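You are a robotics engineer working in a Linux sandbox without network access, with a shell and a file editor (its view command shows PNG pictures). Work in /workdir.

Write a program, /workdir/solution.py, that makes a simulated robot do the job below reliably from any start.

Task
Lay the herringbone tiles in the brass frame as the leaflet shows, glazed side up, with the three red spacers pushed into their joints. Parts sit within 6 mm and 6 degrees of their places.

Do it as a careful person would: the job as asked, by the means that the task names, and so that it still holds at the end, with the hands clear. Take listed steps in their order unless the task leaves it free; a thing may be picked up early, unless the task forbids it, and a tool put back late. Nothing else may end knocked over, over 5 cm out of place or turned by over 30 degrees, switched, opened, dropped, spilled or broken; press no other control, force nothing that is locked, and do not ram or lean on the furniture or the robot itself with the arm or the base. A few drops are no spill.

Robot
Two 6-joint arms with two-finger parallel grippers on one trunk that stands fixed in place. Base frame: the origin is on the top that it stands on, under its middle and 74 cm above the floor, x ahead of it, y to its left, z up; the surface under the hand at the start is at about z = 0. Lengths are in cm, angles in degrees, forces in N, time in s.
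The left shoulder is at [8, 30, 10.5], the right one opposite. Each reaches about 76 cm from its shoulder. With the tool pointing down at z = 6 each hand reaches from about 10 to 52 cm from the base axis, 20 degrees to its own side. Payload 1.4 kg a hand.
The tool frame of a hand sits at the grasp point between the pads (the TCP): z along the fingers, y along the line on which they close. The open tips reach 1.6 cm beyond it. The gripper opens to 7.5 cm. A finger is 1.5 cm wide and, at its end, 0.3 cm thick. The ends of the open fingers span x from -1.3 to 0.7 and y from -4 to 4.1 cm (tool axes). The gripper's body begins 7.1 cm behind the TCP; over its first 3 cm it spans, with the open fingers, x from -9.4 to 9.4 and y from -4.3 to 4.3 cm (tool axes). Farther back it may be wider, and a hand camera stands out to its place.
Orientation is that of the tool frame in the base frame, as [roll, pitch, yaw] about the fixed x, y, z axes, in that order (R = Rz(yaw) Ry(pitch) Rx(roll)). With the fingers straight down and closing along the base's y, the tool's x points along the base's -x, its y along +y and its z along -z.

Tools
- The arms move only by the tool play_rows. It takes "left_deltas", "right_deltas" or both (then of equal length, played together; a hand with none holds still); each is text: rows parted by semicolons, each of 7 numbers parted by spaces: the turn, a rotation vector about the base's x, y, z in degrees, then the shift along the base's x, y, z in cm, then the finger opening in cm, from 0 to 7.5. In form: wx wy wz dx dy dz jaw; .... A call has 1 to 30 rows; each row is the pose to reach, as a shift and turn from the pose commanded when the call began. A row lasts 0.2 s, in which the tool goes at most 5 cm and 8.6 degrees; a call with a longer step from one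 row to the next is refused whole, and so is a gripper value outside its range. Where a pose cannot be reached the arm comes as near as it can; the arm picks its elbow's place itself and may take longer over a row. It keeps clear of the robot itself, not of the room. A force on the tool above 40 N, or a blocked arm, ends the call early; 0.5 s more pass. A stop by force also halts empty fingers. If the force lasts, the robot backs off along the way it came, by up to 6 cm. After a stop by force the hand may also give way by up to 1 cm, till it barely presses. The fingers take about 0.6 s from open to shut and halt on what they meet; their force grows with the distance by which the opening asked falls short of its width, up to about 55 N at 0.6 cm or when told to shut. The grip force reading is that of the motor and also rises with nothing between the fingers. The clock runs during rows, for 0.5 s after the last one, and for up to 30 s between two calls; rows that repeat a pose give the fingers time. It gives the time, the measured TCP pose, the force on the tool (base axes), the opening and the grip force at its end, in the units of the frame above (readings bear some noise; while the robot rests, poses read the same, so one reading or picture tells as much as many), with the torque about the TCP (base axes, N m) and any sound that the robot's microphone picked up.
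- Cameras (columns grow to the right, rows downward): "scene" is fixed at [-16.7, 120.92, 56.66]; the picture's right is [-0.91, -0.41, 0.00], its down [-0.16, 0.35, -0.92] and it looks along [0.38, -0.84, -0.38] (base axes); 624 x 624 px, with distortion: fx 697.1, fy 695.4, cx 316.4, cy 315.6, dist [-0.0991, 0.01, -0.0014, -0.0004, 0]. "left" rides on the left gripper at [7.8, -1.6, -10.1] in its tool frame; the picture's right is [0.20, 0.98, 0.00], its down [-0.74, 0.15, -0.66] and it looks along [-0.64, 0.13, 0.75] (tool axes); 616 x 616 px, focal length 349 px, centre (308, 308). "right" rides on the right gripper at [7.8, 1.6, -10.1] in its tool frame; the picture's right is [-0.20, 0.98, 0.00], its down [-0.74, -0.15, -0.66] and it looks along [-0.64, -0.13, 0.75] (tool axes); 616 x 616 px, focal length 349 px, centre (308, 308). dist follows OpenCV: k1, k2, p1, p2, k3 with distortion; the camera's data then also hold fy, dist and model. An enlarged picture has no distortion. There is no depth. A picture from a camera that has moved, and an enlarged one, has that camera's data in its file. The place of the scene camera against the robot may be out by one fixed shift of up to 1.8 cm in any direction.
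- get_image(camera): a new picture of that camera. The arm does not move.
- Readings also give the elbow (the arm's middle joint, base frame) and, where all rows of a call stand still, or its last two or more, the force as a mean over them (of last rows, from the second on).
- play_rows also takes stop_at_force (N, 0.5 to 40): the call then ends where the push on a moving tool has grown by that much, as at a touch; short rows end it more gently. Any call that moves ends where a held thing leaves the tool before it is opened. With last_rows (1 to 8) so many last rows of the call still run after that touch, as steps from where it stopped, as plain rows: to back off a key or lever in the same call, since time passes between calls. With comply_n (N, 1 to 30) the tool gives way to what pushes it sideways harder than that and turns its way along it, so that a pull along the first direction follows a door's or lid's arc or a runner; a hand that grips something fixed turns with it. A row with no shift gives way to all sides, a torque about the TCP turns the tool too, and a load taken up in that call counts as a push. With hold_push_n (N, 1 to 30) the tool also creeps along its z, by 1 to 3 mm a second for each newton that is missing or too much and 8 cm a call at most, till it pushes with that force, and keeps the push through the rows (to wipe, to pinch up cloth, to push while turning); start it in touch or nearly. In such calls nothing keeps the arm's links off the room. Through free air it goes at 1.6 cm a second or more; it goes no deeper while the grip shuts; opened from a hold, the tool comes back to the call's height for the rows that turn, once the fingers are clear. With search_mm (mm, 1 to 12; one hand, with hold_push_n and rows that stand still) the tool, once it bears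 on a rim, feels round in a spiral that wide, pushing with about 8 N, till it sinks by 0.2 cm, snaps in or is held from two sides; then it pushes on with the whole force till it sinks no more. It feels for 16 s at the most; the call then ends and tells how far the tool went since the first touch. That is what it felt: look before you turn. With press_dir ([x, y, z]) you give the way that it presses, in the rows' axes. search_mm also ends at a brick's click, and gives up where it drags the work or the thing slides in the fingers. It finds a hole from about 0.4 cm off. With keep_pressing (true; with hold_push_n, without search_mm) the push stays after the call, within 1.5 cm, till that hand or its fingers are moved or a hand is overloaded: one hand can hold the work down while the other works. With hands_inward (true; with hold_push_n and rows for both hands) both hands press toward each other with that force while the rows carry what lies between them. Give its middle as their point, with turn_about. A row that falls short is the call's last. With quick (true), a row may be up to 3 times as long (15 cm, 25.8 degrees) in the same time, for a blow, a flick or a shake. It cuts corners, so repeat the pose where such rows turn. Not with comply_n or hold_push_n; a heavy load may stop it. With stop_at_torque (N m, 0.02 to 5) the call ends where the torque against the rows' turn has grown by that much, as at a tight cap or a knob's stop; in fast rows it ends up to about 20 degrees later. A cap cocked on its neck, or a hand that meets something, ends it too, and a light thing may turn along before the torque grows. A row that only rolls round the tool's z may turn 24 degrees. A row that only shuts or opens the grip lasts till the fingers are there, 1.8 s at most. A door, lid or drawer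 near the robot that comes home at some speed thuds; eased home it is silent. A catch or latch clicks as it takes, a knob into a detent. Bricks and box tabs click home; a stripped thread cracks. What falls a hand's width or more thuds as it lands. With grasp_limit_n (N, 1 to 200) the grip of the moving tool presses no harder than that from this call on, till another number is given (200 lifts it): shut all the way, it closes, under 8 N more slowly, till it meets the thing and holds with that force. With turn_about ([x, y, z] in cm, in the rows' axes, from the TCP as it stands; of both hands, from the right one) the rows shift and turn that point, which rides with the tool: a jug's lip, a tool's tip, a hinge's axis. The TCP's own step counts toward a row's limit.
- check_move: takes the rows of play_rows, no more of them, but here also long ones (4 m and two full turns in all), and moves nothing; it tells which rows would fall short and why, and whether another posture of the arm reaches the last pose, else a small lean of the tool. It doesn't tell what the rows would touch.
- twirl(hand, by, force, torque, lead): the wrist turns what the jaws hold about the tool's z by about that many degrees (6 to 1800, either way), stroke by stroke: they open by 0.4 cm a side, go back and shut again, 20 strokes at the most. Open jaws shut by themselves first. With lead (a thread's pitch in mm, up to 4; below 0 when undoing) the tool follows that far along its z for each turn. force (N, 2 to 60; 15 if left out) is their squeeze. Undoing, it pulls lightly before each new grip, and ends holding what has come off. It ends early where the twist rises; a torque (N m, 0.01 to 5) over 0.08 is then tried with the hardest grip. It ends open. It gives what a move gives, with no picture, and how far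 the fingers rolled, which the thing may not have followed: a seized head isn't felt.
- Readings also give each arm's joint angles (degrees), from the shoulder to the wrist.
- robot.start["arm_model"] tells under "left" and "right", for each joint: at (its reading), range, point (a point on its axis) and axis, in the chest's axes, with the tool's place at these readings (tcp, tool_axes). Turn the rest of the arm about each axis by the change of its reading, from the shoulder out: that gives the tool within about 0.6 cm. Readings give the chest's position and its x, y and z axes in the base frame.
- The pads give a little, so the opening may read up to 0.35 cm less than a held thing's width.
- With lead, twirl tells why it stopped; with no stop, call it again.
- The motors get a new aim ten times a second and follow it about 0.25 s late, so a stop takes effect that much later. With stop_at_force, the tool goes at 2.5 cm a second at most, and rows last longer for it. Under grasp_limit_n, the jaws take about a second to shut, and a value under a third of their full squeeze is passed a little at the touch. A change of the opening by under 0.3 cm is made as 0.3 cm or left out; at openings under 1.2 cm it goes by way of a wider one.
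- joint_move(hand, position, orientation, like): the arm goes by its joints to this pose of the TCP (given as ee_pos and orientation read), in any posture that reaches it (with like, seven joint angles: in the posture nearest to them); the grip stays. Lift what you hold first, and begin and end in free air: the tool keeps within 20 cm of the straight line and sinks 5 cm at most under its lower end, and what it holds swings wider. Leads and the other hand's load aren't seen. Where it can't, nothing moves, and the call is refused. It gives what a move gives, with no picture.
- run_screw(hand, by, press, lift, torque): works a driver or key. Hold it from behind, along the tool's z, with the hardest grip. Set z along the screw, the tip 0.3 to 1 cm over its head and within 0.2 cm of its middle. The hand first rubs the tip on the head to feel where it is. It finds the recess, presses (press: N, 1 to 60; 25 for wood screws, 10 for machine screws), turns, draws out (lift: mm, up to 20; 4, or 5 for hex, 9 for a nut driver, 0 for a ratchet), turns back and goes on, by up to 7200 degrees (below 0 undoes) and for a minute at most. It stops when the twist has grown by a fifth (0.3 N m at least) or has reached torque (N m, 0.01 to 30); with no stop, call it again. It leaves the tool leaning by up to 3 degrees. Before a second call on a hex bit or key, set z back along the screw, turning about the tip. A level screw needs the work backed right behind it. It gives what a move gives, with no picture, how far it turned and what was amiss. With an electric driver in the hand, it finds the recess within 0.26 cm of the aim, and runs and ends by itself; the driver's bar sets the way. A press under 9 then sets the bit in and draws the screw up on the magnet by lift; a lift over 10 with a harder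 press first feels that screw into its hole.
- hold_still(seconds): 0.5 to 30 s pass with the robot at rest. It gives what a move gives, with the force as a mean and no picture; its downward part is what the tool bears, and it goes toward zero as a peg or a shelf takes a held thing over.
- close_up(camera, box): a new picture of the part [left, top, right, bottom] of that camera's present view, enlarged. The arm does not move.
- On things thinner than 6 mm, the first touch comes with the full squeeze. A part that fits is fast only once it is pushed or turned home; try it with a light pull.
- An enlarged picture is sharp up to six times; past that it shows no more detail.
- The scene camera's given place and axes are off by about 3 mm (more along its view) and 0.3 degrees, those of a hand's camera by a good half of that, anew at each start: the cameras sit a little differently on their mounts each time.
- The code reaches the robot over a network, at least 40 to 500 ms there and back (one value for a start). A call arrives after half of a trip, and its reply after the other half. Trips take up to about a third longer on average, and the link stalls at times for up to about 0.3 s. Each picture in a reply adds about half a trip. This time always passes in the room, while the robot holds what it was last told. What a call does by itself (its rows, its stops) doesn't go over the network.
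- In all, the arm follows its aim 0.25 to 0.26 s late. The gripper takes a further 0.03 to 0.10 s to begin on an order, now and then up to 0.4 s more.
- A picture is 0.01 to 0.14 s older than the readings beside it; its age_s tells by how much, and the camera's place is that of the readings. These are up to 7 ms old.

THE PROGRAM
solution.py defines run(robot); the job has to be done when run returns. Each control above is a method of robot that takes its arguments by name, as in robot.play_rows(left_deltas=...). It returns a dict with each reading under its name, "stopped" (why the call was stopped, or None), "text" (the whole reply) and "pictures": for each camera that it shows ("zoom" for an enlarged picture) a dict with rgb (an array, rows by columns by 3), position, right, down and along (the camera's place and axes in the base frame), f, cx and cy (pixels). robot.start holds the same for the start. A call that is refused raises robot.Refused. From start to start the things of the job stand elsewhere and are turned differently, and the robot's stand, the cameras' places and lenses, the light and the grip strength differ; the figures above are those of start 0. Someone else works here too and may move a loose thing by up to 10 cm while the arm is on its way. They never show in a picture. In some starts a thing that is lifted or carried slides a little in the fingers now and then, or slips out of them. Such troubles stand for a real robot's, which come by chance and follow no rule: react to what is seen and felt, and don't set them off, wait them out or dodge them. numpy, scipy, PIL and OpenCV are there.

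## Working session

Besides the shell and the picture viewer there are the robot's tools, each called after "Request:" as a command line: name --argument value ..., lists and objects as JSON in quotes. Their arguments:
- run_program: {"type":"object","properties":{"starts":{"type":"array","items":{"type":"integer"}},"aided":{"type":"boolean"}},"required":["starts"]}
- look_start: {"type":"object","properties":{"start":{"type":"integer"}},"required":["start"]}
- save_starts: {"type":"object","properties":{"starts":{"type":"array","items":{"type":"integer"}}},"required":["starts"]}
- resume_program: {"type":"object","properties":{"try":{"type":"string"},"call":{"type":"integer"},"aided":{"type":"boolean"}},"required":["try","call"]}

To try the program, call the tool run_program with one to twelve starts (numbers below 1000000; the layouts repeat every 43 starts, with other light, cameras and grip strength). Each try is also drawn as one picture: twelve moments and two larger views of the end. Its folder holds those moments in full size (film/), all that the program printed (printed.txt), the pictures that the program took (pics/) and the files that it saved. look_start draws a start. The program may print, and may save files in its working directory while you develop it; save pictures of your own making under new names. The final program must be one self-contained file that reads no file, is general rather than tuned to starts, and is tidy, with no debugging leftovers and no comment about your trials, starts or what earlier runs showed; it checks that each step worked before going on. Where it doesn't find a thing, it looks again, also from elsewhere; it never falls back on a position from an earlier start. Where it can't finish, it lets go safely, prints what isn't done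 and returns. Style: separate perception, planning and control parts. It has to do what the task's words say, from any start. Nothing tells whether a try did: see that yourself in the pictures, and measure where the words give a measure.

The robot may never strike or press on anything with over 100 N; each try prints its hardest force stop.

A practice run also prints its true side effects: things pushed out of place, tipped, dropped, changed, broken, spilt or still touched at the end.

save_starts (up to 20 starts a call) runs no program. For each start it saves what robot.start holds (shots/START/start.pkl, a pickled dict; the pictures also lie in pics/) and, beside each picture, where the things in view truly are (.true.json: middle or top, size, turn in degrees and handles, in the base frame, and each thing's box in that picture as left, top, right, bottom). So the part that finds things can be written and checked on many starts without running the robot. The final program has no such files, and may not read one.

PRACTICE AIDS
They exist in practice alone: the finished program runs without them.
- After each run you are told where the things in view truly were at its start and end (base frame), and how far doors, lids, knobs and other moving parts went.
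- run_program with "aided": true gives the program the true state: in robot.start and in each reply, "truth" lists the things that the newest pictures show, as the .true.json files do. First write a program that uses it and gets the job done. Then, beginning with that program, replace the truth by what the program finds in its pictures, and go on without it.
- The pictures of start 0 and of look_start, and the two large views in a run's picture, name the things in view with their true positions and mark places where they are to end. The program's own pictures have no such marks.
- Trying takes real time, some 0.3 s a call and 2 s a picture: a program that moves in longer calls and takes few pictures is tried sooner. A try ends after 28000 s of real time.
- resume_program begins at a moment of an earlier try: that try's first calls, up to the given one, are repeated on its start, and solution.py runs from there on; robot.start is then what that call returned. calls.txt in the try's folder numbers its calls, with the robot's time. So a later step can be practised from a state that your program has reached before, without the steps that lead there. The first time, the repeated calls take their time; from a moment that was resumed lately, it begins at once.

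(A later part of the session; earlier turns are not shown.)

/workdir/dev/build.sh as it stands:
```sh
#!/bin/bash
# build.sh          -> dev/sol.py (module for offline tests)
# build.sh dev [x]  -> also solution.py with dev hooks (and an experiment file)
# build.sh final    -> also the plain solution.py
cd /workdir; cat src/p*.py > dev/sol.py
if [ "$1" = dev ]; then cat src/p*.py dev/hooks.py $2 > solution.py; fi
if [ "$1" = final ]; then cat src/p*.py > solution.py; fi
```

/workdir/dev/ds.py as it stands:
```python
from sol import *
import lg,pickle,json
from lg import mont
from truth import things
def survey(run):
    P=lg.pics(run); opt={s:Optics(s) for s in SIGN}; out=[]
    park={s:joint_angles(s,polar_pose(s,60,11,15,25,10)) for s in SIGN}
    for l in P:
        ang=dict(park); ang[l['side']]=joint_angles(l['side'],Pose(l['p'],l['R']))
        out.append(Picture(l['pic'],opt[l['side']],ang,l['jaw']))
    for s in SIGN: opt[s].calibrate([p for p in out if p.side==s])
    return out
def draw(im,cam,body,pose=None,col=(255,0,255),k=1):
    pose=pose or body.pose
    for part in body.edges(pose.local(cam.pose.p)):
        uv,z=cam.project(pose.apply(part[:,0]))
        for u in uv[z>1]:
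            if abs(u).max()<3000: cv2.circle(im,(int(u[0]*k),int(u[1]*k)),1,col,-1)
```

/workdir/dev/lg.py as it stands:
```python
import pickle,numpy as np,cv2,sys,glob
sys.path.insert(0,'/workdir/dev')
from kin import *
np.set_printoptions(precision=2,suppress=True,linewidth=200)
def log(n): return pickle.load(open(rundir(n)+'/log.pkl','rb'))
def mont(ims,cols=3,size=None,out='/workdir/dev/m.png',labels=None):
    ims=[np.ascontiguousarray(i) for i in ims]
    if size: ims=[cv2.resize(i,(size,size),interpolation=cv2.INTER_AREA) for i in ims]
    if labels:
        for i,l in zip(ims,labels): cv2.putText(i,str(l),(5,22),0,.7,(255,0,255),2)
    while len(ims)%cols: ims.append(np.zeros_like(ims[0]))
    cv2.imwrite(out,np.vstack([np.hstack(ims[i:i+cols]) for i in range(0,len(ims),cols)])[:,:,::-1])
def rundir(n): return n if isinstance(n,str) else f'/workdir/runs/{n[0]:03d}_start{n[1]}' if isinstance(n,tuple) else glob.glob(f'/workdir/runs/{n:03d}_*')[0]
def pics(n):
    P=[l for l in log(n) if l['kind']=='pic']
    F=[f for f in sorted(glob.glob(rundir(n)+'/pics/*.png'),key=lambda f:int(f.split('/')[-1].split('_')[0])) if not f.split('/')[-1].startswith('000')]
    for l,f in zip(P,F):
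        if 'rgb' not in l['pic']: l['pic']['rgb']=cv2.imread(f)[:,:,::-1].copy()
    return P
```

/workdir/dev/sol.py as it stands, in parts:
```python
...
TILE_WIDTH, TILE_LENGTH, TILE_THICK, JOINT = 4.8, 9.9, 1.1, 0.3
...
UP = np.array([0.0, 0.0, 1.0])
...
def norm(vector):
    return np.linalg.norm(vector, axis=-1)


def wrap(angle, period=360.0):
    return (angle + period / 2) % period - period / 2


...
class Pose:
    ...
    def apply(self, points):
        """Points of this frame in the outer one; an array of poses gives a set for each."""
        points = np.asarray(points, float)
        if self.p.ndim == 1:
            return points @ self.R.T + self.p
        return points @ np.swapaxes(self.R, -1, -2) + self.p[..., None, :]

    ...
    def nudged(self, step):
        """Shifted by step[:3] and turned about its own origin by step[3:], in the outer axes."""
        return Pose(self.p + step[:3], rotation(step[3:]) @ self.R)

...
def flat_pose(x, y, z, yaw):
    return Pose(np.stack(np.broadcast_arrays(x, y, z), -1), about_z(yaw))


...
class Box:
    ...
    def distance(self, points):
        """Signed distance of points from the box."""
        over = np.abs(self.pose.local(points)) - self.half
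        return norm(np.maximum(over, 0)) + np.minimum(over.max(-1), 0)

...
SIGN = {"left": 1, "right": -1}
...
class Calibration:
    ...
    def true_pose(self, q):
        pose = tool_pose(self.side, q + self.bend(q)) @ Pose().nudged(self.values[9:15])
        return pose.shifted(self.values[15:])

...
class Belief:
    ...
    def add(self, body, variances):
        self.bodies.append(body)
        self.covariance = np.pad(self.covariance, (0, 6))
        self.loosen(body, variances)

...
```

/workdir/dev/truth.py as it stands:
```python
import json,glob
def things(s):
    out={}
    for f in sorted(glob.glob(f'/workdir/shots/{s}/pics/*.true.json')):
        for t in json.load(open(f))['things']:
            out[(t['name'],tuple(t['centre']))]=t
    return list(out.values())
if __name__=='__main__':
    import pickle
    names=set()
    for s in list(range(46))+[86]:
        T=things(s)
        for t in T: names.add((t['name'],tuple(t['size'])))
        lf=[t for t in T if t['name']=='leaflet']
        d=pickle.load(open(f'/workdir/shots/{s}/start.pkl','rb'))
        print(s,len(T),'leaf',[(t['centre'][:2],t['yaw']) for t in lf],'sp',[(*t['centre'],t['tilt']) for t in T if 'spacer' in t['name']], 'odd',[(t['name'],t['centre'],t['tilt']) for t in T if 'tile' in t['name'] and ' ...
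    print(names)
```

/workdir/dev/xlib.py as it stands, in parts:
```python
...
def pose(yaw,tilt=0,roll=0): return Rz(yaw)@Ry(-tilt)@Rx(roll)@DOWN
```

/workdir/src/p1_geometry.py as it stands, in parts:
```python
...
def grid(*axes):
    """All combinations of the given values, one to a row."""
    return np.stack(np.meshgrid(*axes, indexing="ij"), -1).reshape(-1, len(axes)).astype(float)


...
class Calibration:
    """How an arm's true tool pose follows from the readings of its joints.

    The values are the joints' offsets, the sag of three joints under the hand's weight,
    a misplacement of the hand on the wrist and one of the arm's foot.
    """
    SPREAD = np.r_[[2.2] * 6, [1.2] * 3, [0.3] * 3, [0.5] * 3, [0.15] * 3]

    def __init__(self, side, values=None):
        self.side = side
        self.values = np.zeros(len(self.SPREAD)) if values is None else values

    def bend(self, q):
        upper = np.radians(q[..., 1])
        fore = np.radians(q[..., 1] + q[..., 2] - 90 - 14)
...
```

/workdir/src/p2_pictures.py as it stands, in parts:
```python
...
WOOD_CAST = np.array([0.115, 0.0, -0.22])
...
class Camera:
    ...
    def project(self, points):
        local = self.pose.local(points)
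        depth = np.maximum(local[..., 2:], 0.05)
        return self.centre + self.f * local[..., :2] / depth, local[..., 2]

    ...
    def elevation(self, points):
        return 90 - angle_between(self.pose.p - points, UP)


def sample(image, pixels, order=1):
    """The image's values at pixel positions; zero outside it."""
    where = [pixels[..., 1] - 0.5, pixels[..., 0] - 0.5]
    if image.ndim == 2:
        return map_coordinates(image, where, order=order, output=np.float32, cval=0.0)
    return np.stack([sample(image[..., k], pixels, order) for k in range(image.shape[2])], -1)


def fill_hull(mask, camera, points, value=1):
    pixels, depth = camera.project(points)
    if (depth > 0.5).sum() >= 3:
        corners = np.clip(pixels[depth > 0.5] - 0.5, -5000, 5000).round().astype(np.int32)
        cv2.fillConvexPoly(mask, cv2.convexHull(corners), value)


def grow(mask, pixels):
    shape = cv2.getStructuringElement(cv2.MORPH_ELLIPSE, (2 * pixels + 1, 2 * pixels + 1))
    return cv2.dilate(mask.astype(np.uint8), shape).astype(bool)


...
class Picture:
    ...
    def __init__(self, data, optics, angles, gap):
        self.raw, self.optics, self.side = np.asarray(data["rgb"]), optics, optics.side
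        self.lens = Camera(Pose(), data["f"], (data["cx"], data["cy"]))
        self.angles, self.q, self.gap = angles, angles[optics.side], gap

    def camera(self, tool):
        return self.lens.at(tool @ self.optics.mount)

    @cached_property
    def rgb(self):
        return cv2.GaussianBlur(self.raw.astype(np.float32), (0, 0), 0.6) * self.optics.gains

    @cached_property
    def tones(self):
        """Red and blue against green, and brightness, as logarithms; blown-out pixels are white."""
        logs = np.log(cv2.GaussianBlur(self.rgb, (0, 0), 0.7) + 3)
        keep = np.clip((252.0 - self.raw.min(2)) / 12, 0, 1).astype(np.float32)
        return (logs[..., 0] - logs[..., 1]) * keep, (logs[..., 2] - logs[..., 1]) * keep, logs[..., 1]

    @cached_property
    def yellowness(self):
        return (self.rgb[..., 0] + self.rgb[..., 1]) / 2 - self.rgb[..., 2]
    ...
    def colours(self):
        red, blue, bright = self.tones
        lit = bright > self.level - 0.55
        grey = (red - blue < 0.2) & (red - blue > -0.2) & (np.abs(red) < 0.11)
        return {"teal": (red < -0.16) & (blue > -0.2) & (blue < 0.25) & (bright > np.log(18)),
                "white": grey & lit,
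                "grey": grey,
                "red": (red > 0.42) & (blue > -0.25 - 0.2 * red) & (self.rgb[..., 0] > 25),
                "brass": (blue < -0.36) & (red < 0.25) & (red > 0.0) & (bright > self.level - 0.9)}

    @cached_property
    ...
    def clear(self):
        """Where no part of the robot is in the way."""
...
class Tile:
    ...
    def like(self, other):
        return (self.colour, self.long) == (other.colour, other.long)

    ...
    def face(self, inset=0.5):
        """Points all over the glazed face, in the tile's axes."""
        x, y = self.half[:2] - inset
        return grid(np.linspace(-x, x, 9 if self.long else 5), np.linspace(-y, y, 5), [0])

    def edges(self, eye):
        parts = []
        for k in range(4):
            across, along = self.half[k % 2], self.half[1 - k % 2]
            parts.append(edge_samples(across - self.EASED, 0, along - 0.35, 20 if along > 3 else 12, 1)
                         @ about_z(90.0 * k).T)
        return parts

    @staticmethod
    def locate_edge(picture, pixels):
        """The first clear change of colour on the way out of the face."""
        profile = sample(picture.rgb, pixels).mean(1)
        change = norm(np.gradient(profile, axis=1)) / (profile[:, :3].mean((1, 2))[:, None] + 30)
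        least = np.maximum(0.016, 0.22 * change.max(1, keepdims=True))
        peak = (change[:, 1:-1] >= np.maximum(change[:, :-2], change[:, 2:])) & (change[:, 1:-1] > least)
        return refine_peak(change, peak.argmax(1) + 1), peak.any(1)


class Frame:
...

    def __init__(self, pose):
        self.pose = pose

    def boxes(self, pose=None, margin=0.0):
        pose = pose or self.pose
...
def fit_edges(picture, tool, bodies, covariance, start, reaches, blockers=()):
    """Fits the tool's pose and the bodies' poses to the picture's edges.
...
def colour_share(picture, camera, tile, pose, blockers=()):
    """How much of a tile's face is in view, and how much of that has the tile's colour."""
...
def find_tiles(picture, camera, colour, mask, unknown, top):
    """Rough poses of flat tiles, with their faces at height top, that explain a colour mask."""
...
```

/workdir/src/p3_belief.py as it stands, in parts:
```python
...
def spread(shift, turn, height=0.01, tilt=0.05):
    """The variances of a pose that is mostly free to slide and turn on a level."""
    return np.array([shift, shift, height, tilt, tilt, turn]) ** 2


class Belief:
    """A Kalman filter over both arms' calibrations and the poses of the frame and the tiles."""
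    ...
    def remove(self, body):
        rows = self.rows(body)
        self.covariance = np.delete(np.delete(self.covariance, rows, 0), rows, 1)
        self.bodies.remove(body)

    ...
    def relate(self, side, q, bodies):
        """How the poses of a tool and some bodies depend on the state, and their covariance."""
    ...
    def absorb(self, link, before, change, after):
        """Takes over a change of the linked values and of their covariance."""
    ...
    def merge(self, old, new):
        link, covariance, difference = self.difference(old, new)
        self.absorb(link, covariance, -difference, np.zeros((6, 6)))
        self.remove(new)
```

```bash
cd /workdir; cat > src/p5_world.py <<'E'

# ======================================================================================
# Perception: the map of the table
# ======================================================================================

View = namedtuple("View", "picture tool camera")


class World:
    """Everything that the pictures have shown so far."""
    SAME_TILE = 22.0

    def __init__(self):
        self.belief = Belief()
        self.frame = None
        self.fixtures = []
        self.spacers = []

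    @property
    def tiles(self):
        return [body for body in self.belief.bodies if isinstance(body, Tile)]

    def predict(self, picture):
        tool = self.belief.calibration[picture.side].true_pose(picture.q)
        return View(picture, tool, picture.camera(tool))

    def digest(self, picture, held=None):
        """Brings the map up to date with a picture; gives its view and the bodies seen in it."""
        view = self.predict(picture)
        blockers = self.fixtures + (held.boxes(view.tool @ held.pose, 0.15) if held else [])
        doubts = dict(zip(self.belief.bodies, self.belief.doubts(picture.side, picture.q, self.belief.bodies)))
        sure = [body for body, doubt in doubts.items() if doubt < 1.2 and in_sight(view, body)]
        steps, seen, result = self.fit(view, sure, {}, blockers)
        if result:
            view = View(picture, *[(tool := view.tool.nudged(steps[None])), picture.camera(tool)])
        new = self.discover(view, [(body, body.pose.nudged(steps[body])) for body in seen], blockers)
        if new:
            steps, seen, result = self.fit(self.predict(picture), seen + new, steps, blockers)
        if result:
            tool = self.predict(picture).tool.nudged(steps[None])
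            view = View(picture, tool, picture.camera(tool))
            self.belief.absorb(*result)
        for tile in new:
            if tile not in seen:
                self.belief.remove(tile)
        seen = self.merge_twins(seen, [tile for tile in new if tile in seen])
        for body in seen:
            body.sightings += 1
        self.forget_missing(view, [body for body in sure if body not in seen], seen, blockers)
        return view, seen

    def fit(self, view, bodies, steps, blockers):
        """Fits bodies to a picture, leaving out those that it doesn't bear out."""
        picture = view.picture
        while bodies:
            link, covariance = self.belief.relate(picture.side, picture.q, bodies)
            start = np.concatenate([steps.get(part, np.zeros(6)) for part in [None] + bodies])
            fit = fit_edges(picture, view.tool, bodies, covariance, start, (0.7, 0.35, 0.14), blockers)
            found = dict(zip([None] + bodies, fit.step.reshape(-1, 6)))
            camera = picture.camera(view.tool.nudged(found[None]))
            good = [body for body, support in zip(bodies, fit.support)
                    if body.borne_out(support, picture, camera, body.pose.nudged(found[body]), blockers)]
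            if len(good) == len(bodies):
                return found, bodies, (link, covariance, fit.step, fit.covariance)
            bodies = good
        return {}, [], None

    def discover(self, view, placed, blockers):
        """Adds the tiles that seem to lie where the picture has colour that nothing explains."""
        picture, camera = view.picture, view.camera
        known = np.zeros(picture.raw.shape[:2], np.uint8)
        boxes = [box for body, pose in placed if body is not self.frame for box in body.boxes(pose, 0.1)]
        for box in boxes + blockers + (self.frame.boxes(margin=0.2) if self.frame else []):
            fill_hull(known, camera, box.corners)
        unknown = (known > 0) | ~picture.clear | grow(picture.colours["red"], 2)
        new = []
        for colour in ("teal", "white"):
            for tile in find_tiles(picture, camera, colour, picture.colours[colour], unknown, TILE_THICK):
                if on_table(tile.pose.p) and wood_around(picture, camera, tile, unknown) > 0.55:
                    self.belief.add(tile, spread(8.0, 30.0))
                    new.append(tile)
        return new

    def merge_twins(self, seen, new):
        """Joins newly found tiles with the known ones that they are."""
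        while True:
            pairs = [(self.belief.surprise(old, tile), old, tile) for tile in new for old in self.tiles
                     if old.like(tile) and old not in seen]
            surprise, old, tile = min(pairs, key=lambda pair: pair[0], default=(np.inf, None, None))
            if surprise > self.SAME_TILE:
                return seen
            self.belief.merge(old, tile)
            new.remove(tile)
            seen[seen.index(tile)] = old

    def forget_missing(self, view, unseen, seen, blockers):
        """Drops tiles from the map whose place the picture shows to be empty or taken."""
        others = [box for body in seen for box in body.boxes()]
        for tile in [body for body in unseen if body is not self.frame]:
            shown, share = colour_share(view.picture, view.camera, tile, tile.pose, blockers + others)
            if shown > 0.5 and share < 0.4 and view.camera.elevation(tile.pose.p) > 22:
                self.belief.remove(tile)
        for tile in [tile for tile in self.tiles if tile not in seen]:
            inside = tile.pose.apply(tile.face() - UP * TILE_THICK / 2)
            if any((box.distance(inside) < -0.2).any() for box in others):
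                self.belief.remove(tile)


def on_table(point):
    """Whether a place lies in the work area that the two arms share out."""
    return -12 < point[0] < 75 and abs(point[1]) < 82


def in_sight(view, body):
    pixels, depth = view.camera.project(np.vstack([box.corners for box in body.boxes()] + [body.pose.p]))
    inside = (depth > 2) & (pixels > 0).all(1) & (pixels < view.picture.raw.shape[0]).all(1)
    return (inside.sum() > 1 and view.camera.elevation(body.pose.p) > 14
            and norm(body.pose.p - view.camera.pose.p) < 75)


def wood_around(picture, camera, tile, unknown):
    """The share of bare table among what shows around a tile."""
    outline = np.concatenate(tile.edges(None))
    pixels = camera.project(tile.pose.apply(outline[:, 0] + 1.6 * outline[:, 2] - UP * TILE_THICK))[0]
    shown = sample((~unknown).astype(np.uint8), pixels, 0) > 0
    return sample(picture.colours["wood"].astype(np.uint8), pixels[shown], 0).mean() if shown.any() else 0.0
E
python - <<'E'
s=open('/workdir/src/p2_pictures.py').read()
s=s.replace('''                "grey": grey,
                "red": (red > 0.42) & (blue > -0.25 - 0.2 * red) & (self.rgb[..., 0] > 25),
''','''                "grey": grey,
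                "wood": (np.abs(red - WOOD_CAST[0]) < 0.1) & (np.abs(blue - WOOD_CAST[2]) < 0.11),
                "red": (self.redness > 0.3 * self.rgb[..., 1] + 4) & (red > 0.25),
''')
s=s.replace('''    @cached_property
    def level(self):''','''    @cached_property
    def redness(self):
        return self.rgb @ np.array([1, -2, 1], np.float32)

    @cached_property
    def level(self):''')
s=s.replace('''    @staticmethod
    def locate_edge(picture, pixels):
        """The first clear''','''    def borne_out(self, support, picture, camera, pose, blockers):
        edges = support.edges[:4] >= 4
        crossing = edges[::2].any() and edges[1::2].any()
        return (support.share > 0.6 and crossing and edges.sum() >= (2 if self.sightings else 3)
                and colour_share(picture, camera, self, pose, blockers)[1] > 0.7)

    @staticmethod
    def locate_edge(picture, pixels):
        """The first clear''')
s=s.replace('''    def __init__(self, pose):
        self.pose = pose

    def boxes''','''    def __init__(self, pose):
        self.pose, self.sightings = pose, 0

    def boxes''')
s=s.replace('''    @staticmethod
    def locate_edge(picture, pixels):
        """The steepest''','''    @staticmethod
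    def borne_out(support, *_):
        return support.share > 0.5 and support.visible > 24

    @staticmethod
    def locate_edge(picture, pixels):
        """The steepest''')
open('/workdir/src/p2_pictures.py','w').write(s)
E
cd dev; ./build.sh; cat >> ds.py <<'E'
def report(w,st,verbose=True):
    T=[t for t in things(st) if t['name'].endswith(' tile')]; used=set(); out=[]
    for b in w.tiles:
        c=[(norm(np.array(t['centre'][:2])-b.pose.p[:2]),i) for i,t in enumerate(T) if t['name']==str(b)]
        d,i=min(c,default=(99,-1))
        if d<4: used.add(i); out.append('%s%s(%d) d=%.1f,%.1f y=%.0f'%(b.colour[0],'L' if b.long else 's',b.sightings,*(b.pose.p[:2]-T[i]['centre'][:2]),wrap(b.pose.yaw-T[i]['yaw'],b.period)))
        else: out.append('EXTRA %s(%d) %s'%(b,b.sightings,b.pose.p.round(1)))
    out+=['MISSED %s %s'%(t['name'],t['centre']) for i,t in enumerate(T) if i not in used]
    print(st,' | '.join(out))
E
cat > t1.py <<'E'
from ds import *
import time
for st in (7,15,36,41,28,10):
    P=survey((8,st)); w=World(); t=time.time()
    for p in P: w.digest(p)
    report(w,st); print('  t',round(time.time()-t,1),[w.belief.calibration[s].values[:9].round(1) for s in SIGN])
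E
python t1.py
```

```text
7 tL(8) d=-0.1,-0.1 y=-0 | tL(7) d=-0.1,-0.1 y=0 | ws(7) d=-0.1,-0.0 y=-0 | ws(5) d=0.0,-0.1 y=0 | wL(8) d=-0.1,-0.0 y=0 | wL(5) d=0.0,-0.1 y=-0 | tL(6) d=-0.2,-0.1 y=0 | ts(5) d=-0.2,0.0 y=0 | ts(3) d=-0.2,-0.0 y=0 | wL(2) d=0.0,-0.2 y=-0
  t 9.8 [array([-0. , -0.2, -0.7,  1.4,  1.2,  8.8,  0.3, -0. ,  0.5]), array([ 0.3,  0.2, -0.3, -0.3, -0.3,  0.3, -0.4, -0.1,  0.7])]
15 ws(5) d=-0.0,0.5 y=2 | wL(8) d=0.3,0.4 y=2 | wL(5) d=-0.4,0.1 y=1 | ts(5) d=-1.2,0.3 y=1 | tL(6) d=-1.6,0.4 y=1 | ts(3) d=-2.0,0.3 y=1 | ws(2) d=-0.5,0.5 y=2 | wL(1) d=-0.4,-0.3 y=2 | EXTRA long white tile(1) [ 43.1 -16.6   1.1] | MISSED long teal tile [1.0, 11.8, 0.6] | MISSED long teal tile [-4.5, 21.5, 0.6]
  t 10.7 [array([-1.4, -0.1, -0.3,  3.7, -1.7,  0.1, -0. ,  0.4,  1. ]), array([ 1.9, -0.2, -0.2, -0.5, -0.4, -0.7, -0.4,  0.4,  0.7])]
36 ts(7) d=-0.0,0.2 y=1 | tL(4) d=-0.5,0.6 y=1 | wL(8) d=0.6,0.0 y=1 | EXTRA square white tile(7) [40.2  7.3  1.1] | ws(7) d=0.9,0.4 y=1 | wL(6) d=0.5,-0.2 y=1 | EXTRA long white tile(7) [15.9 -6.5  1.1] | tL(6) d=-0.1,-0.0 y=1 | tL(4) d=-0.5,0.2 y=1 | ts(3) d=-0.4,0.7 y=1
  t 10.1 [array([-1.9,  0. , -0.4, -0.1, -3. ,  1.4,  0.1, -0. ,  1.3]), array([ 1.8,  0.6, -0.6, -3.3,  1.7, -1.8, -0.9,  0.7,  1. ])]
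41 ts(4) d=-1.5,-0.2 y=-1 | wL(6) d=-1.4,-0.1 y=0 | wL(8) d=-1.4,-0.1 y=-0 | ws(5) d=-1.5,-0.1 y=0 | EXTRA square white tile(5) [40.2 -3.7  1.1] | wL(7) d=-1.4,-0.0 y=-0 | tL(7) d=-1.3,-0.1 y=0 | tL(4) d=-1.4,-0.0 y=-1 | ts(2) d=-1.3,0.3 y=1 | tL(3) d=-1.4,-0.1 y=-0
  t 9.7 [array([-0. ,  0.2, -0. ,  2.7, -1.3,  0.4, -0.4,  0.5,  0.8]), array([-0.5, -0.3,  0.2,  2.8, -1.4, -1.3,  0.2,  0.7,  1.1])]
28 tL(8) d=0.8,0.5 y=1 | tL(7) d=0.6,0.5 y=1 | ts(6) d=0.7,0.8 y=1 | tL(6) d=0.8,0.7 y=1 | ws(9) d=1.4,0.7 y=1 | wL(5) d=1.5,1.0 y=1 | ws(9) d=1.1,0.3 y=0 | wL(5) d=1.4,0.3 y=0 | wL(5) d=1.8,0.4 y=0 | ts(5) d=0.5,0.3 y=1 | EXTRA long white tile(1) [68.1 49.4  1.1]
  t 9.4 [array([-0.8, -0.3, -0.5, -1.6,  0.4,  2.1, -0.1,  0.1,  0.6]), array([-0.1,  0.1, -0.5, -3.6, -2. ,  0.4, -0.3,  0.1,  0.4])]
10 EXTRA square teal tile(9) [23.2 41.1  1.1] | tL(10) d=-0.9,0.4 y=1 | tL(5) d=-1.2,0.6 y=0 | wL(9) d=-0.3,-0.1 y=1 | wL(7) d=-0.5,0.1 y=0 | wL(5) d=-0.5,0.3 y=1 | ws(8) d=-0.2,0.1 y=1 | ws(6) d=-0.5,-0.3 y=1 | ts(6) d=-0.7,-0.2 y=1 | ts(2) d=-1.2,0.8 y=1 | EXTRA square teal tile(2) [18.2 40.3  1.1] | MISSED long teal tile [21.8, 40.5, 0.6]
  t 9.7 [array([-1.1,  0.5, -0.1,  2.3, -0.7,  1. , -0.7,  0.1,  1.4]), array([ 1.3, -0.2, -0.2, -0.4,  1.1, -3. , -0.2,  0.5,  1.3])]
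```

```bash
cd /workdir; python - <<'E'
s=open('/workdir/src/p2_pictures.py').read()
s=s.replace('''        edges = support.edges[:4] >= 4
        crossing = edges[::2].any() and edges[1::2].any()
        return (support.share > 0.6 and crossing and edges.sum() >= (2 if self.sightings else 3)
                and colour_share(picture, camera, self, pose, blockers)[1] > 0.7)
''','''        """Whether a picture shows enough of the tile; a new one must not be part of a larger shape."""
        edges = support.edges[:4] >= 4
        shown, share = colour_share(picture, camera, self, pose, blockers)
        if self.sightings:
            complete = edges[::2].any() and edges[1::2].any()
        else:
            complete = edges.all() or (self.long and edges.sum() == 3 and shown > 0.7)
        return complete and support.share > 0.6 and share > 0.7
''')
open('/workdir/src/p2_pictures.py','w').write(s)
s=open('/workdir/src/p1_geometry.py').read()
s=s.replace("SPREAD = np.r_[[2.2] * 6,","SPREAD = np.r_[1.5, 1.5, 1.5, 3.0, 3.0, 3.5,")
open('/workdir/src/p1_geometry.py','w').write(s)
E
cd dev; ./build.sh; cat > t2.py <<'E'
from ds import *
import time,pickle
ims=[]
for st in (7,28,10):
    P=survey((8,st)); w=World()
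    for p in P: w.digest(p)
    report(w,st)
    V=[w.predict(p) for p in P]
    xs=np.arange(80,-12,-.2); ys=np.arange(80,-80,-.2)
    for z in (0,2.0):
        cells=grid(xs,ys,[z]); acc=np.zeros((len(cells),3)); wt=np.zeros(len(cells))
        for v in V:
            uv,d=v.camera.project(cells); ok=(d>2)&(uv>0).all(1)&(uv<616).all(1)
            ok[ok]=sample(v.picture.clear.astype(np.uint8),uv[ok],0)>0
            k=(v.camera.pose.p[2]/norm(cells[ok]-v.camera.pose.p)**3)**2
            acc[ok]+=sample(v.picture.rgb,uv[ok])*k[:,None]/np.exp(v.picture.level)*140; wt[ok]+=k
        ims.append(np.clip(acc/np.maximum(wt,1e-20)[:,None],0,255).reshape(len(xs),len(ys),3).astype(np.uint8))
mont(ims,2)
E
python t2.py
```

```text
7 tL(7) d=-0.1,-0.1 y=-0 | tL(7) d=-0.1,-0.1 y=0 | ws(5) d=0.1,-0.0 y=0 | wL(8) d=-0.0,0.0 y=0 | wL(5) d=0.1,-0.0 y=-0 | ws(5) d=0.0,0.0 y=0 | tL(6) d=-0.2,-0.2 y=0 | ts(4) d=-0.2,-0.0 y=0 | ts(2) d=-0.2,0.1 y=0 | wL(1) d=0.1,-0.1 y=0
28 tL(8) d=0.8,0.5 y=1 | tL(6) d=0.6,0.6 y=1 | ts(6) d=0.7,0.9 y=1 | tL(6) d=0.8,0.8 y=1 | ws(9) d=1.5,0.7 y=1 | wL(5) d=1.6,1.0 y=1 | ws(9) d=1.2,0.3 y=1 | wL(5) d=1.5,0.3 y=0 | ts(5) d=0.5,0.3 y=1 | EXTRA long white tile(1) [68.  49.4  1.1] | wL(2) d=1.7,0.3 y=0
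10 tL(10) d=-1.0,0.4 y=1 | tL(5) d=-1.3,0.6 y=0 | wL(9) d=-0.3,-0.1 y=1 | wL(7) d=-0.5,0.2 y=1 | wL(5) d=-0.5,0.4 y=2 | ws(8) d=-0.2,0.1 y=1 | ws(6) d=-0.5,-0.3 y=1 | ts(6) d=-0.7,-0.2 y=1 | tL(7) d=-1.1,0.2 y=0 | ts(1) d=-1.4,0.9 y=1
```

View /workdir/dev/m.png

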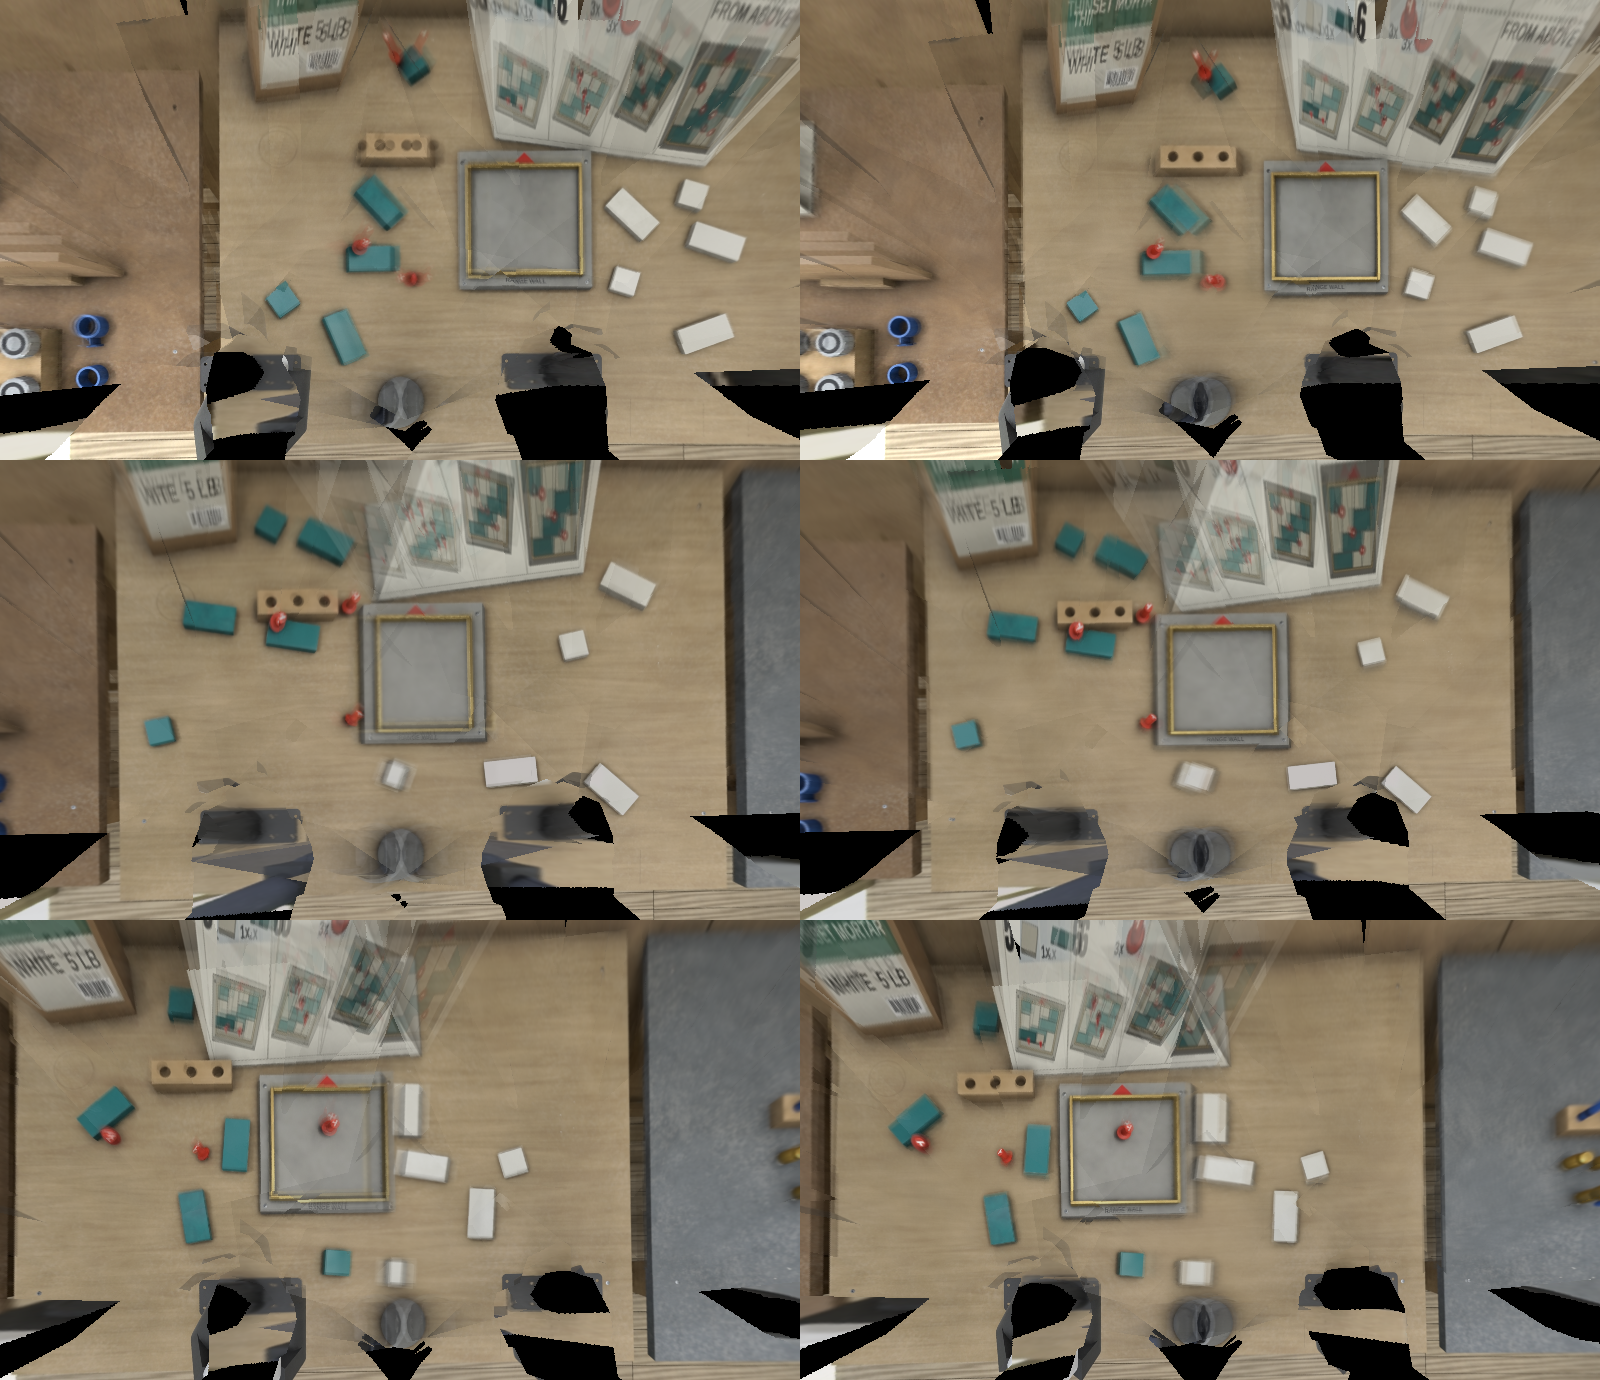

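```bash
cd /workdir/dev; cat > t3.py <<'E'
from ds import *
st=7
P=survey((8,st)); w=World()
for p in P: w.digest(p)
V=[w.predict(p) for p in P]
def rect(cells,shape,pw=2):
    acc=np.zeros((len(cells),3)); wt=np.zeros(len(cells))
    for v in V:
        uv,d=v.camera.project(cells); ok=(d>2)&(uv>0).all(1)&(uv<616).all(1)
        ok[ok]=sample(v.picture.clear.astype(np.uint8),uv[ok],0)>0
        k=1/norm(cells[ok]-v.camera.pose.p)**pw
        acc[ok]+=sample(v.picture.rgb,uv[ok])*k[:,None]/np.exp(v.picture.level)*140; wt[ok]+=k
    return np.clip(acc/np.maximum(wt,1e-20)[:,None],0,255).reshape(*shape,3).astype(np.uint8)
ims=[]
L=flat_pose(58.8,-41,0,-8)
for sl in (20,26.8,32):
    g=grid([0],np.linspace(25,-25,500),[0])[None]+np.linspace(40,-10,500)[:,None,None]*np.array([np.sin(np.radians(sl)),0,np.cos(np.radians(sl))])+[-9.65,0,0]
    ims.append(rect(L.apply(g.reshape(-1,3)),(500,500)))
C=flat_pose(67,21,0,8)
g=grid(np.linspace(20,-5,500),np.linspace(12.5,-12.5,500),[-5.5])[:,::-1]
ims.append(rect(C.apply(g),(500,500)))
for z in (1.6,2.0,2.4,2.8):
    ims.append(rect(grid(np.linspace(58.5,38.5,500),np.linspace(10.5,-9.5,500),[z]),(500,500)))
for im in ims:
    for k in range(0,500,50): im[k,:8]=255; im[:8,k]=255
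mont(ims,4)
E
python t3.py
```

```text
(no output)
```

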